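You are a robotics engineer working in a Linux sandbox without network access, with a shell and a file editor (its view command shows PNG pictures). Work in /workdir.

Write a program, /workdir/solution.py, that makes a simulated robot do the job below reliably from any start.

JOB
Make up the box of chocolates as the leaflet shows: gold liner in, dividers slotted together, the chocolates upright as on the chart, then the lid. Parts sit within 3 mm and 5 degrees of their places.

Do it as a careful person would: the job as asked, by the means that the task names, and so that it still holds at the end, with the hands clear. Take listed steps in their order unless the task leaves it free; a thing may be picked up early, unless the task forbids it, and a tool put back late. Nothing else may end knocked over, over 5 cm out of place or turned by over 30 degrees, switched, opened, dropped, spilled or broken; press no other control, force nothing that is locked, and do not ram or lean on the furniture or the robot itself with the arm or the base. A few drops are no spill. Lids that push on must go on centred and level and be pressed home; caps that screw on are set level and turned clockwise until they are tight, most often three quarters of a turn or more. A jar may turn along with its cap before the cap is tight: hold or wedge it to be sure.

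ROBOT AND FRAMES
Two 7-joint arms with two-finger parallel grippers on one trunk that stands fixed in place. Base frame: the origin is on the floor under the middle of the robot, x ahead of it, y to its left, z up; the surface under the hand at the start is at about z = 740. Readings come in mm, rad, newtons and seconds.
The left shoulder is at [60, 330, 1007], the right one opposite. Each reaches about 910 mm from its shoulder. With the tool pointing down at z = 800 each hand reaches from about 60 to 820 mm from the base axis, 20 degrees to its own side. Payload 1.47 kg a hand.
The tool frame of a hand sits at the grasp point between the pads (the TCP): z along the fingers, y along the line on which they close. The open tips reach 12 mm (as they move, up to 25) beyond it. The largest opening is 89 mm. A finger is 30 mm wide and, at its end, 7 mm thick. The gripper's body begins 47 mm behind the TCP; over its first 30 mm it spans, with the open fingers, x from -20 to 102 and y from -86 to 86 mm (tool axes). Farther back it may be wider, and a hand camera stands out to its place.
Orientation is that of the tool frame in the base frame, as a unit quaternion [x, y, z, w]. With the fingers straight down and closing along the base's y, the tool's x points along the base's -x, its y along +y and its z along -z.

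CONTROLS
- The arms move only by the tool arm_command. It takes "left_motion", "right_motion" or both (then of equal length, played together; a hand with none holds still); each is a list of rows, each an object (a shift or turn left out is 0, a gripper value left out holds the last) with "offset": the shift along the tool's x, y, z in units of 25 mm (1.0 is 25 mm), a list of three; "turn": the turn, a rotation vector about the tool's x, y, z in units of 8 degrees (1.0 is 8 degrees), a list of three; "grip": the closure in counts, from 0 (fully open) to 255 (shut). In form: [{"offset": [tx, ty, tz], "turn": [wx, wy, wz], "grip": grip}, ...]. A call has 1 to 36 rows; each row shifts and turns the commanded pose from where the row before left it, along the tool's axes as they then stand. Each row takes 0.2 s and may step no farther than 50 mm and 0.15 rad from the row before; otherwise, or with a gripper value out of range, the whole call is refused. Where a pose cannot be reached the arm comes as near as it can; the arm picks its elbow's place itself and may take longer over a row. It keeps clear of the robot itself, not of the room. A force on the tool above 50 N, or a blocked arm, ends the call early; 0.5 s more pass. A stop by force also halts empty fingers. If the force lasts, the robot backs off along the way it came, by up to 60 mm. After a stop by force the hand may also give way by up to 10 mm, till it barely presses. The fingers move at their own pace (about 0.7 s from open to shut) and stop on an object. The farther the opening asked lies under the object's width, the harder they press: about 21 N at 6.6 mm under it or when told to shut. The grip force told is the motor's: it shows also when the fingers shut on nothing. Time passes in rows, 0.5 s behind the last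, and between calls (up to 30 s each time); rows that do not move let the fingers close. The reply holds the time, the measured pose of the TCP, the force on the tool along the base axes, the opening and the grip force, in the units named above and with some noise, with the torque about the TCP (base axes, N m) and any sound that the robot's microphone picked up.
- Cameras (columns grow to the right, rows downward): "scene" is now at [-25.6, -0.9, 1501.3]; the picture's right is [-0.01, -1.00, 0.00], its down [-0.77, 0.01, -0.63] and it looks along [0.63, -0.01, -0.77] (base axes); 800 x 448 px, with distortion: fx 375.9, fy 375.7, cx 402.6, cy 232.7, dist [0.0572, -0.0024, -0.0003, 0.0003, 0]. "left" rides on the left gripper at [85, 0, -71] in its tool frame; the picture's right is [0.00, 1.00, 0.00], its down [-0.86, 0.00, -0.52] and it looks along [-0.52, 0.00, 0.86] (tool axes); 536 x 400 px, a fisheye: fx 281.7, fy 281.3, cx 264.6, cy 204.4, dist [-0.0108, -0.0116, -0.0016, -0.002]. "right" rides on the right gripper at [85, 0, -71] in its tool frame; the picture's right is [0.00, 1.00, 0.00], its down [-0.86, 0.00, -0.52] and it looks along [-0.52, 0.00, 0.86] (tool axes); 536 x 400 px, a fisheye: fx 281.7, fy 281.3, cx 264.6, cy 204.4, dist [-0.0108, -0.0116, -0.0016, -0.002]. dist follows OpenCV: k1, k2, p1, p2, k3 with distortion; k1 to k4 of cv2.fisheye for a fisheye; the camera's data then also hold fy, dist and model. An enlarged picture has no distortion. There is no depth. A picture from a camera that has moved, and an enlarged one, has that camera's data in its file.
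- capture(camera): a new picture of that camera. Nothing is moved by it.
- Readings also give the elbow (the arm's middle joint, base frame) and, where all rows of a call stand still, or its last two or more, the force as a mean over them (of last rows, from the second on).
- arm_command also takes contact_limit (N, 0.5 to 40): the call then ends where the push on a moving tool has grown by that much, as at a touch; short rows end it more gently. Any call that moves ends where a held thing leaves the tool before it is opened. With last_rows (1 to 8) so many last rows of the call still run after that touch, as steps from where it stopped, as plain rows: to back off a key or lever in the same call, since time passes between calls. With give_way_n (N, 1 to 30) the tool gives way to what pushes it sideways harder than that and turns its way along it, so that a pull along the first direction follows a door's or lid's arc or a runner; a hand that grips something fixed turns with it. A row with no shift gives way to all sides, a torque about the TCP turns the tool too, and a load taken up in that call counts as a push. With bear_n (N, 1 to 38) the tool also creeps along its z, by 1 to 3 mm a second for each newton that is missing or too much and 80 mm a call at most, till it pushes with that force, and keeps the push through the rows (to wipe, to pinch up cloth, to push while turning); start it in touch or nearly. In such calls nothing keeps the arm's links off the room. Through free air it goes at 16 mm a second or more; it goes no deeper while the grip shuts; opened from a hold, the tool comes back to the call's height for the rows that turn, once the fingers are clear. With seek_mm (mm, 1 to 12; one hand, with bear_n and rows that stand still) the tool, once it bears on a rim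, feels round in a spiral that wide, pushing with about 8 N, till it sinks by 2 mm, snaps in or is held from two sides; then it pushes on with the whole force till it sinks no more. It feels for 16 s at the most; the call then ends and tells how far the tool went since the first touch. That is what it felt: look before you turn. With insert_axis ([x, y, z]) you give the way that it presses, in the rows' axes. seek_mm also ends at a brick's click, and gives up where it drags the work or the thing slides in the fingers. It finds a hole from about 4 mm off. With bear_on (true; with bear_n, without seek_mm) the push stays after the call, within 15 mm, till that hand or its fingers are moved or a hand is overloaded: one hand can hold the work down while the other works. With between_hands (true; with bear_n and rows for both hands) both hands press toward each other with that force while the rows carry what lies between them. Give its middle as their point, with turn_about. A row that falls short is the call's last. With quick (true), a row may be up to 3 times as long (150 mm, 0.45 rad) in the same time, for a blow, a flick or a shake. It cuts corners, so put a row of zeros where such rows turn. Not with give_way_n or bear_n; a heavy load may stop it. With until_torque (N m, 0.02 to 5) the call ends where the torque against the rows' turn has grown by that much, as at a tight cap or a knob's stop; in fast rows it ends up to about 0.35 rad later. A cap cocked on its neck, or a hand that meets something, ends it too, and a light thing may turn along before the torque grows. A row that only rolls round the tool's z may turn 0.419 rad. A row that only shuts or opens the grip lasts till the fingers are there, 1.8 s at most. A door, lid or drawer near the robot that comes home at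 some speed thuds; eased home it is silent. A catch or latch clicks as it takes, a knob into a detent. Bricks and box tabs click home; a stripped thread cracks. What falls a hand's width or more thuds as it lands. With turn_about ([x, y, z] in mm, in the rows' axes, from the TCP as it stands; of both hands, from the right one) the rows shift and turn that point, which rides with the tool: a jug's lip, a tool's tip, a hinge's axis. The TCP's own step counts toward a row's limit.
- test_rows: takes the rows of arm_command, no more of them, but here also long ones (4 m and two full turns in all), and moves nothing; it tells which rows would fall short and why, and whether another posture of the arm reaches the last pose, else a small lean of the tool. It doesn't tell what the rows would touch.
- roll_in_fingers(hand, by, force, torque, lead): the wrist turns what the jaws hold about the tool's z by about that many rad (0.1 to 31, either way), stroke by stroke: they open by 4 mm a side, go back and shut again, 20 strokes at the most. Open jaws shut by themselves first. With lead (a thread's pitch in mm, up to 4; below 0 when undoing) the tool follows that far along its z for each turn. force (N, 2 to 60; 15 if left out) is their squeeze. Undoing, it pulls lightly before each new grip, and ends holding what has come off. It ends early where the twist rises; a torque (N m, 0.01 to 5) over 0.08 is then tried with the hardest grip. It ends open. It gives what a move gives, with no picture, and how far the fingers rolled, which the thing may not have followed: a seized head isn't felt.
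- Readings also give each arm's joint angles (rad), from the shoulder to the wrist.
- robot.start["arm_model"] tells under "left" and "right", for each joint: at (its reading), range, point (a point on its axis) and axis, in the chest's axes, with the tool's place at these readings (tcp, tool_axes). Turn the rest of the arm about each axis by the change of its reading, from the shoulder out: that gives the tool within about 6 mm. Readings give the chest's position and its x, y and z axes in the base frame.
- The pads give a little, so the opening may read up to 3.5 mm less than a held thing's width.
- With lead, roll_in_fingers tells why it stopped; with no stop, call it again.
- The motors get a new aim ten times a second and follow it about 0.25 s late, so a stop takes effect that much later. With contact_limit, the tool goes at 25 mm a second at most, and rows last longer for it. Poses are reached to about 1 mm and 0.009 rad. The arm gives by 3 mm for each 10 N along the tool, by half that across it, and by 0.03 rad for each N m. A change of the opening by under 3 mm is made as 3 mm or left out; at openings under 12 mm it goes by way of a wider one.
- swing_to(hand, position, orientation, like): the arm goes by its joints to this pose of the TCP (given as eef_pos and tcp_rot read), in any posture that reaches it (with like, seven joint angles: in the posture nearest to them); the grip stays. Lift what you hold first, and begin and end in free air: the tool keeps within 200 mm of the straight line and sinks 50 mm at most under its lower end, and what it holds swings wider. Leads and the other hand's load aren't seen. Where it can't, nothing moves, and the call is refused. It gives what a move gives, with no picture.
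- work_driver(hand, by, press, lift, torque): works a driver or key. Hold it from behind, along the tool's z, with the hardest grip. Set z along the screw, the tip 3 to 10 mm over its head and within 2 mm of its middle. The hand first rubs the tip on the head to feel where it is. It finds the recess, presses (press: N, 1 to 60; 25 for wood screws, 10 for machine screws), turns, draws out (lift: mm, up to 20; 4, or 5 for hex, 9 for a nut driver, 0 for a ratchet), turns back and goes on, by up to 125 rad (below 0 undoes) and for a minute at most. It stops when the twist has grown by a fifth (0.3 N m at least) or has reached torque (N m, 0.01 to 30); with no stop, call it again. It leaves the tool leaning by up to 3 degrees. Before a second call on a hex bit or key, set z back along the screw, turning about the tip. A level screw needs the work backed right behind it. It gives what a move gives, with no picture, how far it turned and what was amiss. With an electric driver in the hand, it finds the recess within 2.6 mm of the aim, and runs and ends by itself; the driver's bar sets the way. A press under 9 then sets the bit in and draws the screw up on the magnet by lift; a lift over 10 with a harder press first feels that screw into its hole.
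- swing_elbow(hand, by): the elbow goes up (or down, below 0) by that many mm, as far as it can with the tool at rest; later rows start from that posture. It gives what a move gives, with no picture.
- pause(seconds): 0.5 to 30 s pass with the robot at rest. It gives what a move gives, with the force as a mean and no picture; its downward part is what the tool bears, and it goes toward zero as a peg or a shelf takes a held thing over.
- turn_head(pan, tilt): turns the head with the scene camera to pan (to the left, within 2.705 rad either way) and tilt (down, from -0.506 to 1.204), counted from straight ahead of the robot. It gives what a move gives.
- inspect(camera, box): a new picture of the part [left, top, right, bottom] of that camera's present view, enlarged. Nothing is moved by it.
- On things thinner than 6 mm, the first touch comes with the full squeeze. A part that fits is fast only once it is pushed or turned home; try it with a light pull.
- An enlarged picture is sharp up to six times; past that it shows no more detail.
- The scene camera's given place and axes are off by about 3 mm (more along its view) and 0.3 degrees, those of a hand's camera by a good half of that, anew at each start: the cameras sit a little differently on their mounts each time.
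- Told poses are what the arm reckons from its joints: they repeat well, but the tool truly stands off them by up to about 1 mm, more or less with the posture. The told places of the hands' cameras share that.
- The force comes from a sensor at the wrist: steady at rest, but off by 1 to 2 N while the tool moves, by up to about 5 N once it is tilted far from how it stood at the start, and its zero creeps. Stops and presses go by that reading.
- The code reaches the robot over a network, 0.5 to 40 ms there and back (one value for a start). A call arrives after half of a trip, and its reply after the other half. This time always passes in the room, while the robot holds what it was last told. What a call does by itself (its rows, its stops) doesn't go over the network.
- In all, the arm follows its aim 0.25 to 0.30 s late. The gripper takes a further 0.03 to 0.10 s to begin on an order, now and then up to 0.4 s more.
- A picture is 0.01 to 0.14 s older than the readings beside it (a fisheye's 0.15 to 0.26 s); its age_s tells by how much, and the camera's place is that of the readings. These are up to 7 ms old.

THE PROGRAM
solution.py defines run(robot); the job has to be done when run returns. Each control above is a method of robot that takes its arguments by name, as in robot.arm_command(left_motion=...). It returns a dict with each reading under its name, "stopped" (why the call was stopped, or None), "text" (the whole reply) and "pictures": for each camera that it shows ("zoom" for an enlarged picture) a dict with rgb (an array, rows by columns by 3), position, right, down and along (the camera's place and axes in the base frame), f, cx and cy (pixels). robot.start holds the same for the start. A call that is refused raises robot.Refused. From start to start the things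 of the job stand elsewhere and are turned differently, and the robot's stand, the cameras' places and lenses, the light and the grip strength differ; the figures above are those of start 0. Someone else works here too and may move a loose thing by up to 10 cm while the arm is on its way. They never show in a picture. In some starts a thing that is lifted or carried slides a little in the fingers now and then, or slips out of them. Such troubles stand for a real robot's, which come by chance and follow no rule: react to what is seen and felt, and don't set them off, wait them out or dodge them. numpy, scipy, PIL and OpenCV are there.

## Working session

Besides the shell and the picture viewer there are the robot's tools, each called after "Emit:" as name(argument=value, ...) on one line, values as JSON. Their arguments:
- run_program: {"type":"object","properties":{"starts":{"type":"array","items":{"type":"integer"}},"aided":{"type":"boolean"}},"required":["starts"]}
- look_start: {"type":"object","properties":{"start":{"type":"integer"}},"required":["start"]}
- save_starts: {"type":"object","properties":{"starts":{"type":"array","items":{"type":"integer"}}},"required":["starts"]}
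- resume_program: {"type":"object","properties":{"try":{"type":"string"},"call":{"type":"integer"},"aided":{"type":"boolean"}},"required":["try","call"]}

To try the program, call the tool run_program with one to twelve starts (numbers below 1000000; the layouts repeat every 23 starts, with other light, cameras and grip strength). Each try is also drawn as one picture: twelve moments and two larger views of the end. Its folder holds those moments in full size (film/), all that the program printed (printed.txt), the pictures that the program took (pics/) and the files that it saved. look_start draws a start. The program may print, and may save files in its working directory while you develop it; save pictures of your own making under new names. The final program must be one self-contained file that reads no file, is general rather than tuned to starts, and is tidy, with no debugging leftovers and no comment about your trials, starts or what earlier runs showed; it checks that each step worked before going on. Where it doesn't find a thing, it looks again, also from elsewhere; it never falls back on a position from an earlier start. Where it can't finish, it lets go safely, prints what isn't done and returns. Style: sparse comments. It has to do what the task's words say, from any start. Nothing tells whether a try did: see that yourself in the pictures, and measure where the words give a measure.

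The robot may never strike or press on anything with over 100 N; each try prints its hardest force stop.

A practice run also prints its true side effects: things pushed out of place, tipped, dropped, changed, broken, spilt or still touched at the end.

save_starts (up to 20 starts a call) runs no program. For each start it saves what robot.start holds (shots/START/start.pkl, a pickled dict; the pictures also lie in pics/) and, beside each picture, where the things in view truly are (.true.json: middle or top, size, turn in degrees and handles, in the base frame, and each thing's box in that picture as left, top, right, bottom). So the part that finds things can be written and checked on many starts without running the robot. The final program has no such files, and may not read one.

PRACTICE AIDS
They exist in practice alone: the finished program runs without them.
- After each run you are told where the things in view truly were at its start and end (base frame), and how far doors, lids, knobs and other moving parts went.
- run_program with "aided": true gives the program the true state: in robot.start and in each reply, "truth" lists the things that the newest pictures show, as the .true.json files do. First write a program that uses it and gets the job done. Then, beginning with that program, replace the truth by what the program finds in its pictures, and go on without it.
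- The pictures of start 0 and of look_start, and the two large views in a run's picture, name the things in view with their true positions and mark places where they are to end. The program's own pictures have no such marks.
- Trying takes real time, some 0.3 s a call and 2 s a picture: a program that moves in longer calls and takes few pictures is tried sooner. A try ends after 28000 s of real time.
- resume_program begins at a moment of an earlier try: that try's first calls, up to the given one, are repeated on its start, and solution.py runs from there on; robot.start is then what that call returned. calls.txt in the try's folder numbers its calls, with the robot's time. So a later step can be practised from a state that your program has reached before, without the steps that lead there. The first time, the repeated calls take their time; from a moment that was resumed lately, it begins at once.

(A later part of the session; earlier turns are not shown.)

```bash
cd /workdir && cat src/c_arm.py src/d_grasp.py
```

```text
# ---------------------------------------------------------------- arms

HOME_POSTURE = [-0.67, -0.6, 0, 2.47, 0, 1.25, 0]


def tool_down(p, yaw):
    """Fingers straight down, with the tool's x (the camera's side) along that heading."""
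    return pose(p, (yaw + np.pi) * Z) @ DOWN


def row(shift=(0, 0, 0), turn=(0, 0, 0)):
    return {'offset': (np.asarray(shift) / 25).tolist(), 'turn': (np.degrees(turn) / 8).tolist()}


class Arm:
    def __init__(self, robot, side):
        start = robot.start
        self.robot, self.side, self.sign = robot, side, 1 if side == 'left' else -1
        self.shoulder = (np.array(start['chest position'])
                         + np.array(start['arm_model'][side]['point'][0]) @ np.array(start['chest axes']))
        self.camera = start['pictures'][side]
        self.read(start)
        self.mount = inv(self.tool) @ camera_pose(self.camera)
        self.home = self.join(np.array([300, 520 * self.sign, 1000, 0, 0, 0, 0]))
        self.load, self.grasp, self.hold, self.width = None, None, np.eye(4), 0.0
        self.cramped = False

    def read(self, reply):
        self.tool = pose(reply[self.side + '_eef_pos'], Rotation.from_quat(reply[self.side + '_tcp_rot']).as_matrix())
        self.opening = reply[self.side + '_gripper_width']
        self.squeeze = reply[self.side + '_finger_force']
        self.force = np.array(reply[self.side + '_contact_force'])
        self.joints = reply[self.side + '_joint angles']
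        self.wrist = self.sign * self.joints[6]
        self.elbow = np.array(reply[self.side + '_elbow'])

    def bulk(self):
        """Points all over the hand and its load, in the tool's frame."""
        load = [apply(self.hold, skin(self.load.shape.blocks, 7.0))] if self.load else []
        return np.vstack([hand_points(round(self.opening))] + load)

    def outward(self, p):
        return np.arctan2(p[1] - self.shoulder[1], p[0] - self.shoulder[0])

    def stretch(self, T):
        """Distance from shoulder to wrist that a tool pose needs; the arm is straight at 649 mm."""
        d = T[:3, 3] - 247 * T[:3, 2] - self.shoulder
        along = d @ T[:3, 2]
        return np.hypot(along, np.linalg.norm(d - along * T[:3, 2]) - 76)

    def split(self, T):
        """Place, lean and twist of a tool pose. The twist is 0 with the camera outward and can't pass +-pi."""
        lean = unit(np.cross(-Z, T[:3, 2])) * angle(-Z, T[:3, 2])
        twist = yaw_of(pose(turn=-lean) @ T) - self.outward(T[:3, 3])
        return np.concatenate([T[:3, 3], lean, [(twist + np.pi) % (2 * np.pi) - np.pi]])

    def join(self, v):
        return turned(tool_down(v[:3], self.outward(v) + v[6]), v[3:6], v[:3])

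    def reaches(self, T, limit=636):
        return 170 < self.stretch(T) < limit and abs(self.split(T)[6]) < 2.8

    def path(self, start, goal, twist, step):
        """Poses from start to goal, a row apart, that keep the wrist within its range."""
        a, b = self.split(start), self.split(goal)
        if abs(a[6]) > 2.4:
            a[6] += 2 * np.pi * round((twist - a[6]) / (2 * np.pi))
        distance, turn = gap(start, goal)
        spin = rotvec(inv(start) @ goal)

        def at(share):
            T = self.join(a + (b - a) * share)
            return pose(T[:3, 3], (start @ pose(turn=spin * share))[:3, :3]) if turn < 0.5 and distance < 150 else T

        shares = np.linspace(0, 1, 21)
        poses = [at(share) for share in shares]
        rows = np.cumsum([0] + [max(np.divide(gap(A, B), (step, 0.125))) + 1e-6 for A, B in zip(poses, poses[1:])])
        return [at(share) for share in np.interp(np.linspace(0, rows[-1], int(rows[-1]) + 2)[1:], rows, shares)]

    def rows(self, goals, step):
        poses, twist = [self.tool], self.wrist
        for goal in goals:
            if max(np.divide(gap(poses[-1], goal), (0.1, 0.001))) > 1:
                poses += self.path(poses[-1], goal, twist, step) + [goal]
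                twist = self.split(goal)[6]
        changes = [inv(A) @ B for A, B in zip(poses, poses[1:])]
        return [row(change[:3, 3], rotvec(change)) for change in changes]

    def holds(self):
        return self.load is not None and abs(self.opening - self.width) < min(2.0, 0.6 * self.width)

    def play(self, rows, watch=True, **limits):
        """Runs the rows; returns why they were stopped, if they were."""
        for i in range(0, len(rows), 36):
            reply = self.robot.arm_command(**{self.side + '_motion': rows[i:i + 36]}, **limits)
            self.read(reply)
            if self.load:
                self.load.pose = self.tool @ self.hold
                if watch and not self.holds():
                    raise Trouble(f'the {self.load.name} slipped in the fingers')
            if reply['stopped'] or any('out of reach' in key for key in reply):
                break
        return reply['stopped']

    def go(self, *goals, **limits):
        stopped = self.play(self.rows(goals, 30.0 if self.load else 42.0) + [row()] * 3, **limits)
        if stopped:
            raise Trouble(f'the {self.side} arm was stopped: {stopped}')
        if max(np.divide(gap(self.tool, goals[-1]), (6, 0.06))) > 1:
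            self.cramped = True
            raise Trouble(f'the {self.side} arm fell short')

    def unwind(self):
        """After leaning far out the wrist may come back turned over, which brings joints to their ends."""
        if self.cramped or (abs(self.joints[4]) > 1.6 and self.joints[5] < 0):
            for _ in range(int((960 - self.tool[2, 3]) / 30)):
                self.play([row(30 * self.tool[2, :3])])
            self.cramped = False
            self.read(self.robot.swing_to(hand=self.side, position=self.home[:3, 3].tolist(), like=HOME_POSTURE,
                                          orientation=Rotation.from_matrix(self.home[:3, :3]).as_quat().tolist()))
            self.play([row()])

    def raise_elbow(self, sway):
        """Move by move the elbow sags to one side, which brings the shoulder to the end of its range."""
        if abs((self.elbow - self.shoulder) @ heading(self.outward(self.tool[:3, 3]) + np.pi / 2)) > sway:
            self.read(self.robot.swing_elbow(hand=self.side, by=300))

    def trim(self, goal, near=0.6, level=0.007, tries=12):
        """Makes up a small error. A move ends up to half a step (1 mm, half a degree) off along each
        axis, by chance; so the axes that are still off are moved aside and back till they come right."""
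        limits = np.broadcast_to(near, 3).tolist() + np.broadcast_to(level, 3).tolist()
        for count in range(tries):
            miss = np.concatenate([goal[:3, 3] - self.tool[:3, 3], rotvec(goal @ inv(self.tool))])
            off = abs(miss) > limits
            if not off.any():
                return True
            aside = off * np.array([1.7, 1.7, 1.7, 0.014, 0.014, 0.014]) * (abs(miss) < 2 * np.array([1, 1, 1, 0.009, 0.009, 0.009]))
            steps = np.array([aside, off * miss * (0.5 if count else 1) - aside]).reshape(2, 2, 3) @ self.tool[:3, :3]
            if self.play([row(*steps[0]), row(), row(*steps[1]), row()]):
                break
        return False

    def feel(self, way, far, force=2.5, step=2.0):
        """Moves along way till it touches; returns whether it did."""
        count = max(1, int(np.ceil(far / step)))
        return self.play([row(way @ self.tool[:3, :3] * far / count)] * count, contact_limit=force) is not None

    def grip(self, opening):
        self.play([{'grip': int(np.clip(round((89.3 - opening) / 0.352), 0, 255))}, row()])

    def calibrate(self):
        """Finds how the camera really sits, from the outline of the finger tips."""
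        shifts = []
        for opening in (89, 30):
            self.grip(opening)
            shape = finger_tips(self.opening)
            views = self.look(apply(self.tool, corners(shape.lo + [-4, -4, 18], shape.hi + 4)))
            for view in views:
                view.screens = []
            seen, quality = fit(views, shape, self.tool, [1.8, 1.8, 1.8, 3e-4, 3e-4, 3e-4])
            if quality > 0.7:
                shifts.append((self.tool[:3, 3] - seen[:3, 3]) @ self.tool[:3, :3])
        if shifts:
            self.mount = shifted(self.mount, np.mean(shifts, 0))

    def look(self, points):
        """Enlarged pictures of these points from where the hand is."""
        uv = lens(self.camera, apply(inv(self.tool @ self.mount), points))
        centre = np.array([self.camera['cx'], self.camera['cy']])
        first, last = np.maximum(centre - [235, 190], 0), np.minimum(centre + [235, 175], self.camera['rgb'].shape[1::-1])
        lo = np.clip(uv.min(0), first, last - 20)
        hi = np.clip(uv.max(0), lo + 20, last)
        us, vs = [np.linspace(a, b, int((b - a) / 300) + 2).astype(int).tolist() for a, b in zip(lo, hi)]
        views, screens = [], [(gripper(self.opening), self.tool)]
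        load = [(self.load.shape, self.load.pose)] if self.load else []
        for left, right in zip(us, us[1:]):
            for top, bottom in zip(vs, vs[1:]):
                picture = self.robot.inspect(camera=self.side, box=[left, top, right, bottom])['pictures']['zoom']
                views.append(View(picture, self.tool @ self.mount, screens + load))
        return views


# ---------------------------------------------------------------- ways to take hold

class Grasp:
    """A tool pose, how wide to open for it, the width to be felt there and the opening to ask for.
    With sink, the finger tips are meant to end on the ground, within so many mm of the pose."""

    def __init__(self, tool, opening, width, asked, cost, sink=0.0, turn=None):
        self.tool, self.opening, self.width, self.asked, self.cost = tool, opening, width, asked, cost
        self.sink, self.turn, self.arm = sink, turn, None


def pinch(point, along, pitch, width, low, aside=None):
    """The tool pose that grips at point with its pads along a level direction, its fingers pitched toward that
    direction and the lowest corner of their tips `low` mm under the point."""
    aside = np.clip(20 * pitch, -8, 8) if aside is None else aside
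    depth = (low - 15 * abs(np.sin(pitch)) + aside * np.sin(pitch)) / np.cos(pitch)
    upright = pose(point, np.stack([along, np.cross(along, Z), -Z], 1))
    return upright @ pose(turn=pitch * Y) @ pose([aside, 0, depth - tip_reach(width)])


def wall_grasps(tray):
    width = 2.8 if tray.shape is BOX else 1.8
    a, b, top = tray.shape.hi - [width / 2, width / 2, 0]
    spots = [((x, s * b, top), X) for s in (-1, 1) for x in (0, -30, 30, -60, 60)]
    spots += [((s * a, y, top), Y) for s in (-1, 1) for y in (0, -43, 43)]
    for point, along in spots:
        lever = 0.03 * abs(point @ along) + 0.02 * abs(point @ (X + Y - along))
        for pitch in (0, 0.15, 0.3, 0.45, 0.6):
            for side in (-1, 1):
                tool = tray.pose @ pinch(point, side * along, pitch, width, 7.5 + 2 * pitch)
                yield Grasp(tool, 14, width, 0, lever + 3 * pitch)


def face_grasps(T):
    """By its faces at the top edge of a divider, where the fingers will find room in the box and the camera sees an end."""
    for x in (0, 42):
        for side in (-1, 1):
            for pitch in (0, 0.15, 0.3):
                yield Grasp(T @ pinch(side * x * X + 18 * Z, side * X, pitch, 2, 9.0), 13, 2.0, 0, 10 * pitch + x / 20)


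def strip_grasps(divider):
    """A divider that doesn't stand the right way up is taken from above, across whatever width it offers."""
    T = divider.pose
    if T[2, 2] > 0.9:
        yield from face_grasps(T)
    across = unit(np.cross(Z, T[:3, 0]))
    frame = pose(divider.middle, np.stack([T[:3, 0], across, np.cross(T[:3, 0], across)], 1))
    width, height = abs(frame[:3, 1:3].T @ T[:3, 1:3]) @ [2, 18]
    low, sink = (0.0, 0.0) if width < 10 else (height / 2, 2.8)
    for x in np.linspace(-1, 1, 11) * (divider.shape.hi[0] + 2):
        for side in (-1, 1):
            for pitch in (0, 0.15, 0.3):
                for spare in (12, 5):
                    cost = 6 + 10 * pitch + abs(abs(x) - 45) / 20 + 3 * (spare < 10) + 2 * (abs(x) > divider.shape.hi[0])
                    yield Grasp(frame @ pinch(x * X, side * X, pitch, width, low), max(width + spare, 13), width, 0, cost, sink, 0.0)


def bow_grasps(lid):
    for along, opening, width, asked, cost in ((X, 34, 17.7, 10, 0.0), (Y, 80, 57.0, 53.8, 1.0)):
        for pitch in (0, 0.1, 0.2, 0.3, 0.4, 0.5, 0.6):
            for side in (-1, 1):
                tool = lid.pose @ pinch(31 * Z, side * along, pitch, width, 7.5, 12 * pitch)
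                yield Grasp(tool, opening, width, asked, cost + 3 * pitch)


def sweet_grasps(sweet, level):
    """Straight down and high on the cup, for the box; else any way that brings it nearer and more upright."""
    axis = sweet.pose[:3, 2]
    rim = sweet.place + 1.3 * axis
    low = rim[2] - sweet.place[2] + 8.0
    if sweet.tilt < 0.8:
        for yaw in np.arange(24) * np.pi / 12:
            crooked = 3 * abs(np.cross(heading(yaw), Z) @ axis)
            if level:
                yield Grasp(pinch(rim, heading(yaw), 0, 26, 3.5), 40, 26.5, 23.5, -10)
            for aside, opening in ((-9, 40), (9, 40), (0, 31), (-9, 31), (9, 31)):
                yield Grasp(pinch(rim, heading(yaw), 0, 26, 4.5, aside), opening, 26.5, 23, crooked + 8 - opening / 10, turn=0.0)
            for pitch in np.arange(0, 1.15, 0.14):
                yield Grasp(pinch(rim, heading(yaw), pitch, 26, low), 42, 26.5, 23, crooked + 2 * pitch, turn=0.0)
        return
    for yaw in np.arange(24) * np.pi / 12:
        width = 26.5 - 5 * (np.cross(heading(yaw), Z) @ axis) ** 2
        for aside in (0, -9, 9):
            yield Grasp(pinch(sweet.place, heading(yaw), 0, 26, 3.5, aside), 36, width, 18, 30 + abs(aside) / 9, turn=0.0)
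    pitches = np.arange(-0.5, 1.15, 0.2)
    for yaw in np.arange(0, 2 * np.pi, np.pi / (12 if sweet.tilt > 2.8 else 1)) + np.arctan2(axis[1], axis[0]):
        lean = np.arctan2(axis @ heading(yaw), axis[2])
        for first in pitches:
            for last in pitches:
                left = abs((lean - last + first + np.pi) % (2 * np.pi) - np.pi)
                aside = np.clip(10 * first, -4, 7)
                cost = 4 * max(left, 0.15) + 0.5 * (abs(first) + abs(last))
                yield Grasp(pinch(rim, heading(yaw), first, 26, low, aside), 42, 26.5, 22, cost, turn=last - first)
```

```bash
cd /workdir && cat src/e_place.py
```

```text
# ---------------------------------------------------------------- finding, fetching and carrying things

def lifted(T, level):
    return shifted(T, max(level - T[2, 3], 0) * Z)


def alike(T, other):
    """Of a pose and the same half turned, the one that is turned more like the other."""
    return min((T, T @ HALF_TURN), key=lambda T: gap(T, other)[1])


def room(heights, points):
    return (points[:, 2] - heights[cells(points)]).min()


class Workplace:
    """Keeps track of what lies where, and moves the arms among it."""

    def __init__(self, robot):
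        self.robot = robot
        self.arms = [Arm(robot, side) for side in HANDS]
        self.box, self.liner = Thing(BOX, None, 'box'), Thing(LINER, None, 'liner')
        self.lid, self.rack = Thing(LID, None, 'lid'), Thing(RACK, None, 'rack')
        self.dividers = [Thing(shape, None, name + ' divider') for shape, name in 2 * [(LONG, 'long')] + 3 * [(SHORT, 'short')]]
        self.sweets, self.packed, self.racked, self.filled = [], [], list(self.dividers), {}
        self.head, self.head_fix, self.before = None, np.eye(4), None
        self.mishaps, self.lost_at = 0, np.array([550, 0, TABLE])
        self.survey, self.board, self.fixed = None, None, np.full(MAP.shape[:2], TABLE + 100)

    @property
    def things(self):
        parts = [self.box, self.liner, self.lid, self.rack, *self.dividers, *self.sweets, *self.filled.values()]
        return [thing for thing in parts if thing.pose is not None]

    @property
    def base(self):
        """The part that the next one goes into."""
        return self.liner if self.liner in self.packed else self.box

    def move_base(self, T):
        change = T @ inv(self.base.pose)
        for thing in [self.box, *self.packed, *self.filled.values()]:
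            thing.pose = change @ thing.pose

    def heights(self, margin, without=()):
        tops = [thing.top() for thing in self.things if not self.holder(thing) and thing not in without]
        return ndimage.maximum_filter(np.maximum.reduce([self.fixed] + tops), 2 * round(margin / CELL) + 1)

    def travel(self, arm, goal, clear=12.0):
        """Up as far as is needed, across and down; the other arm makes way."""
        for other in self.arms:
            if other is not arm and gap(goal, arm.home)[0] > 1:
                self.park(other)
        if not arm.load:
            arm.raise_elbow(140)
        heights, points = self.heights(12), arm.bulk()
        level = min(arm.tool[2, 3], goal[2, 3])
        while True:
            start, end = lifted(arm.tool, level), lifted(goal, level)
            lack = clear - min(room(heights, apply(T, points)) for T in [start] + arm.path(start, end, arm.wrist, 12))
            if lack <= 0 or level > 1080:
                return arm.go(start, end, goal)
            level += lack + 1

    def park(self, arm):
        arm.unwind()
        if gap(arm.tool, arm.home)[0] > 10:
            self.travel(arm, arm.home, 30.0)
            arm.raise_elbow(100)

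    def behold(self, arm, points, far, yaw=None, aside=0.0, earlier=()):
        """Pictures of these points from about that far beyond the TCP, that far to its side and well apart from earlier ones."""
        arm.unwind()
        middle, heights = (points.min(0) + points.max(0)) / 2, self.heights(12)
        yaw = arm.outward(middle) if yaw is None else yaw
        ways = [(pitch, turn) for pitch in np.arange(0, 1.1, 0.15) for turn in np.arange(-np.pi, np.pi, np.pi / 8)]
        for pitch, turn in sorted(ways, key=lambda way: 4 * way[0] + abs(way[1])):
            for side in (1, -1):
                T = tool_down(middle, yaw + turn) @ pose(turn=pitch * Y) @ pose([0.32 * far - 62 - aside / 3, side * aside, -far])
                apart = all(abs((view.place - apply(T, arm.mount[:3, 3])) @ heading(yaw + np.pi / 2)) > aside for view in earlier)
                if apart and arm.reaches(T) and room(heights, apply(T, arm.bulk())) > 12:
                    self.travel(arm, T)
                    return arm.look(points)
        raise Trouble('there is no place to look from')

    def nearest(self, point):
        return min(self.arms, key=lambda arm: np.linalg.norm(arm.shoulder - point) + 100 * (arm.load is not None))

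    def look_twice(self, points, far, yaw=None, aside=50):
        arm = self.nearest(points.mean(0))
        views = self.behold(arm, points, far, yaw, aside)
        return views + self.behold(arm, points, far, yaw, aside, views)

    def head_look(self, points):
        uv = lens(self.head, apply(inv(self.head_fix @ camera_pose(self.head)), points))
        last = np.array(self.head['rgb'].shape[1::-1]) - 1
        box = np.concatenate([np.clip(uv.min(0), 0, last - 10), np.clip(uv.max(0), 10, last)])
        picture = self.robot.inspect(camera='scene', box=box.astype(int).tolist())['pictures']['zoom']
        return View(picture, self.head_fix @ camera_pose(picture))

    def overview(self):
        for arm in self.arms:
            self.park(arm)
        return [self.head_look(corners((x0, y0, TABLE), (x1, y1, TABLE + 30)))
                for x0, x1 in ((270, 640), (600, 1040)) for y0, y1 in ((170, 590), (-190, 230), (-550, -130))]

    def begin(self):
        """Brings the three cameras into agreement, by the fingers and by two corners of the board."""
        for arm in self.arms:
            arm.calibrate()
        self.robot.turn_head(pan=0.03 + 0.08 * np.sin(2 * self.mishaps), tilt=0.9)
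        self.head = self.robot.capture(camera='scene')['pictures']['scene']
        views = self.overview()
        rough = Survey(views).find_board()
        board = pose([*rough[:2, 3], TABLE], yaw_of(rough) * Z)
        close = [view for arm in self.arms for view in self.behold(
            arm, apply(board, corners((-200, 300 * arm.sign, 0), (-40, 460 * arm.sign, 8))), 170)]
        exact, quality = fit(close, BOARD, board, [5, 5, 0.3, 0.001, 0.001, 0.008])
        self.board = exact if quality > 0.5 else board
        self.head_fix = self.board @ inv(rough)
        for view in views:
            view.move(self.head_fix)
        self.look_round(views)

    def look_round(self, views=None):
        """Finds all the parts anew."""
        survey = self.survey = Survey(views or self.overview())
        survey.furnish(self.board)
        for thing in (self.lid, self.liner):
            if thing not in self.packed and not self.holder(thing):
                thing.pose = survey.find(thing.shape, over=[self.base] * (self.base.pose is not None))
        if self.lid not in self.packed and not self.holder(self.box):
            T = survey.find(self.base.shape, beside=[self.lid] * (self.lid.pose is not None))
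            if T is not None and self.base.pose is None:
                self.box.pose = T
            elif T is not None:
                T = alike(T, self.base.pose) @ pose((self.base.pose - self.box.pose)[2, 3] * Z)
                if abs(apply(T, self.base.shape.corners) - self.base.outline())[:, :2].max() > 10:
                    self.move_base(T)
        if self.rack.pose is None:
            self.find_rack()
        self.sweets = [sweet for sweet in self.sweets if self.holder(sweet)]
        self.sweets += survey.find_chocolates(self.things, 12 - len(self.filled) - len(self.sweets))
        self.fixed = survey.clutter(self.things)

    def find_rack(self):
        pink = [divider for divider in self.racked if divider.shape is SHORT]
        T = self.survey.find_rack(len(pink), self.packed)
        if self.rack.pose is None and T is None:
            self.look_elsewhere(self.rack)
        elif self.rack.pose is None:
            self.rack.pose = T
        elif T is not None:
            T = alike(T, self.rack.pose) @ pose(15 * (3 - len(pink)) * Y)
            self.rack.pose = T if max(np.divide(gap(T, self.rack.pose), (10, 0.1))) > 1 else self.rack.pose
        for divider, slot in zip(self.dividers, (3, 2, 1, 0, -1)):
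            if divider in self.racked:
                divider.pose = self.rack.pose @ pose(30 * slot * Y)

    def look_elsewhere(self, thing):
        """Looks with the hands, from high over each half of the table, for a part that the head doesn't see."""
        for arm in self.arms:
            for ahead in (-120, 40):
                middle = apply(self.board, [ahead, 220 * arm.sign, 0])
                survey = Survey(self.behold(arm, corners(middle - 300 * (X + Y), middle + 300 * (X + Y)), 330))
                survey.ground = self.survey.ground
                thing.pose = survey.find_rack() if thing is self.rack else survey.find(thing.shape)
                if thing.pose is not None:
                    return
        raise Trouble(f"the {thing.name} doesn't show")

    def scan(self, views, middle, reach):
        """The chocolates that a hand's pictures show within reach (x, y) of a point."""
        heights, eye, fits = self.heights(6, self.sweets), np.mean([view.place for view in views], 0), []
        for x in np.arange(-reach[0], reach[0] + 1, 15):
            for y in np.arange(-reach[1], reach[1] + 1, 15):
                point = middle + [x, y, 0]
                point[2] = min(heights[cells(point)], TABLE + 36) + HEIGHT / 2
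                fits.append(fit_chocolate(views, point, [4, 4, 4], count=80))
        fits = [fit_chocolate(views, sweet.place, [2, 2, 3]) for sweet in distinct(fits, 1.2, eye)]
        return distinct([sweet for sweet in fits if sweet.place[2] > self.survey.ground[cells(sweet.place)] + 6.5], 2.6, eye)

    def holder(self, thing):
        return next((arm for arm in self.arms if arm.load is thing), None)

    def recover(self):
        """Draws the hands back, with what they still hold, and looks at the table again."""
        for arm in self.arms:
            arm.play([row(), row()], watch=False)
            if arm.load and not arm.holds():
                self.lost_at, arm.load.pose, arm.load = arm.load.middle, None, None
            if not arm.load:
                arm.grip(max(arm.opening + 3, 13))
            arm.unwind()
            arm.go(lifted(arm.tool, min(arm.tool[2, 3] + 50, 850)))
        if self.board is not None:
            self.look_round()

    def covers(self, thing):
        """The things near one that may hide some of it."""
        return [(other.shape, other.pose, 0.3) for other in self.things
                if other is not thing and not self.holder(other) and np.linalg.norm(other.place - thing.place) < 170]

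    def ground_under(self, thing):
        return self.survey.ground[cells(apply(thing.pose, skin([(thing.shape.lo - 3, thing.shape.hi + 3)], 5.0)))]

    def is_level(self, thing):
        """Whether a thing rests on even ground."""
        ground = self.ground_under(thing)
        return np.ptp(ground) < 1 and thing.place[2] + thing.shape.lo[2] < ground.max() + 6

    def locate(self, thing, views, unsure):
        """Fits a loose thing to a hand's pictures, starting within about `unsure` mm of it."""
        level = self.is_level(thing)
        if thing.shape is SWEET:
            found = fit_chocolate(views, thing.place, [unsure, unsure, 0.7 if level else 3.0])
            if found.quality < 2.6:
                found = max([found] + self.scan(views, thing.place, (15, 15)), key=lambda sweet: sweet.quality)
            if found.quality < 2.0:
                raise Trouble('a chocolate is not where it was')
            thing.pose, thing.kind, thing.quality = found.pose, found.kind, found.quality
            lowest = self.ground_under(thing).min() + HEIGHT / 2
            sunk = views[-1].at_height(views[-1].project(thing.place), lowest)
            if thing.tilt < 0.8 and self.is_level(thing):
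                thing.pose = fit_chocolate(views, sunk, [1, 1, 0.05], Z, 0.01).pose
            elif thing.place[2] < lowest:
                thing.pose = fit_chocolate(views, sunk, [1, 1, 0.05], thing.pose[:3, 2], 0.1).pose
            return
        if thing in self.dividers:
            spread = [1.5 * unsure, unsure, 0.3, 0.02, 0.003, 0.006 * unsure]
        else:
            spread = [unsure, unsure] + ([1.0, 0.003, 0.003] if level else [1.5, 0.02, 0.02]) + [0.01 * unsure]
        T, quality = sure_fit(views, thing.shape, thing.pose, spread, self.covers(thing), pose(thing.place, yaw_of(thing.pose) * Z))
        if quality < 0.8 and thing not in self.dividers:
            askew = sure_fit(views, thing.shape, thing.pose, [3, 3, 3, 0.04, 0.04, 0.03], self.covers(thing))
            T, quality = max((T, quality), askew, key=lambda result: result[1])
        if quality < 0.65:
            raise Trouble(f'the {thing.name} is not where it was')
        if thing in self.racked:
            change = turned(pose((T - thing.pose)[:3, 3] * [1, 1, 0]), yaw_of(T @ inv(thing.pose)) * Z, T[:3, 3])
            for other in [self.rack, *self.racked]:
                other.pose = change @ other.pose
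        thing.pose = T

    def whim(self, grasp):
        """After repeated mishaps other grasps get their turn."""
        return np.clip(self.mishaps - 1, 0, 3) * np.sin(2.4 * self.mishaps + 2 * yaw_of(grasp.tool) + grasp.tool[:2, 3].sum() / 30)

    def delivers(self, arm, thing):
        """Whether this arm could bring a thing to its place."""
        return True

    def choose(self, thing):
        """The best grasp that an arm reaches with room to spare."""
        if thing.shape is SWEET:
            grasps = sweet_grasps(thing, self.is_level(thing) and thing.tilt < 0.1)
        else:
            grasps = {BOX: wall_grasps, LINER: wall_grasps, LID: bow_grasps}.get(thing.shape, strip_grasps)(thing)
        options, able = [], [arm for arm in self.arms if self.delivers(arm, thing)]
        for grasp in grasps:
            for arm in able if grasp.turn is None else self.arms:
                stretch = max(arm.stretch(grasp.tool), arm.stretch(shifted(grasp.tool, 45 * Z)))
                if stretch < (632 if grasp.turn is None else 643) and arm.reaches(grasp.tool, 643):
                    cost = grasp.cost + 0.3 * abs(arm.split(grasp.tool)[6]) + stretch / 400
                    cost += max(stretch - 610, 0) / 40 + max(stretch - 630, 0) / 4
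                    cost += self.whim(grasp) - 0.4 * (gap(arm.tool, grasp.tool)[0] < 200)
                    options.append((cost, len(options), arm, grasp))
        tight, wide = self.heights(2, [thing]), self.heights(8, [thing])
        best = (np.inf, None, None)
        for cost, _, arm, grasp in sorted(options):
            if cost > best[0]:
                break
            points = apply(grasp.tool, hand_points(grasp.opening))
            cost += 1.5 * (room(wide, points) < 0.5 - grasp.sink)
            if cost < best[0] and room(tight, points) > 0.5 - grasp.sink:
                best = (cost, arm, grasp)
        if best[1] is None:
            raise Trouble(f'no hand can take the {thing.name}')
        best[2].arm = best[1]
        return best[2]

    def pick(self, thing):
        """Looks at a thing, takes it and lifts it; returns the grasp."""
        if self.holder(thing):
            return self.holder(thing).grasp
        if thing.pose is None:
            self.look_elsewhere(thing)
        arm, yaw = self.nearest(thing.place), None
        with contextlib.suppress(Trouble):
            grasp = self.choose(thing)
            arm, yaw = grasp.arm, yaw_of(grasp.tool)
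        far, aside = (75, 60) if thing.shape is SWEET or thing in self.dividers else (120, 0)
        views = self.behold(arm, thing.outline(24), far, yaw, aside)
        self.locate(thing, views, 3.0)
        grasp = self.choose(thing)
        for _ in range(4):
            arm, above = grasp.arm, shifted(grasp.tool, 45 * Z)
            arm.grip(grasp.opening)
            self.travel(arm, above)
            latest = arm.look(thing.outline(16 if thing.shape is SWEET else 6))
            before = thing.pose
            self.locate(thing, latest, 1.5)
            views = latest + views * bool(np.linalg.norm(thing.place - before[:3, 3]) < 7)
            if thing.shape is SWEET and len(views) > len(latest):
                self.locate(thing, views, 1.0)
            grasp = self.choose(thing)
            distance, turn = gap(shifted(grasp.tool, 45 * Z), above)
            if grasp.arm is arm and distance < 8 and turn < 0.3:
                break
        arm = grasp.arm
        arm.grip(grasp.opening)
        self.travel(arm, shifted(grasp.tool, 25 * Z), 0.0)
        arm.trim(shifted(grasp.tool, 25 * Z), 0.7)
        touched = arm.feel(-Z, arm.tool[2, 3] - grasp.tool[2, 3] + 2 * grasp.sink, 2.5 if grasp.sink else 5.0)
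        if arm.tool[2, 3] - grasp.tool[2, 3] > 2.5:
            raise Trouble(f'the fingers met something at the {thing.name}')
        if touched and grasp.sink:
            arm.play([row()] * 4 + [{'grip': 255}, row()], bear_n=4)
        self.close_on(arm, thing, grasp)
        arm.go(shifted(arm.tool, 20 * Z))
        return grasp

    def close_on(self, arm, thing, grasp):
        self.racked = [divider for divider in self.racked if divider is not thing]
        arm.grip(grasp.asked)
        least = 1.0 if thing in self.dividers else max(0.5 * grasp.width, grasp.asked + 1)
        if not least < arm.opening < 1.1 * grasp.width + 1.5 + grasp.sink:
            raise Trouble(f'the {thing.name} is not in the fingers')
        miss = inv(arm.tool) @ grasp.tool
        arm.hold = pose(miss[:3, 3] * [1, 0, 1], rotvec(miss) * Y) @ inv(grasp.tool) @ thing.pose
        arm.load, arm.grasp, arm.width = thing, grasp, arm.opening

    def let_go(self, arm, opening=13):
        arm.load = None
        arm.grip(max(arm.opening + 7, opening))
        arm.go(shifted(arm.tool, 40 * Z))

    def see_load(self, arm, views):
        """Finds how the load sits in the fingers; it may have slid."""
        thing = arm.load
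        for view in views:
            view.screens = view.screens[:1]
        if thing.shape is SWEET:
            found = fit_chocolate(views, thing.place, [0.15, 0.15, 1.5], thing.pose[:3, 2], 0.03)
            T = found.pose if found.quality > 1.5 else thing.pose
        else:
            spread = [1.5, 0.4, 1.0, 0.04, 0.02, 0.008]
            if thing in self.dividers:
                spread = [3.0, 0.15, 1.0, 0.002, 0.005, 0.002] if arm.opening < 6 else [1.5, 0.2, 0.7, 0.04, 0.02, 0.002]
            T, quality = sure_fit(views, thing.shape, thing.pose, spread, (), arm.tool @ pose(20 * Z))
            if quality < 0.45:
                raise Trouble(f"the {thing.name} doesn't show in the fingers")
        thing.pose, arm.hold = T, inv(arm.tool) @ T

    def see_base(self, views, unsure=1.0):
        base = self.base
        tilt = [min(unsure, 1.0), 0.002, 0.002] if self.is_level(self.box) else [1.0, 0.01, 0.01]
        T, quality = sure_fit(views, base.shape, base.pose, [unsure, unsure, *tilt, 0.01 * unsure], self.covers(base))
        if quality < 0.65:
            raise Trouble('the box is not where it was')
        self.move_base(T)

    def free_spots(self, size, without):
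        """Points of the map with even, empty ground that far round them (x, y)."""
        heights, window = self.heights(0, [without]), (np.array(size) // CELL * 2 + 1).astype(int)
        even = ndimage.maximum_filter(heights, window) - ndimage.minimum_filter(self.survey.ground, window) < 0.5
        spots = np.dstack([MAP[..., :2], self.survey.ground])[::3, ::3][even[::3, ::3]]
        return spots, np.max([np.linalg.norm((spots - arm.shoulder)[:, :2], axis=1) for arm in self.arms], 0)
```

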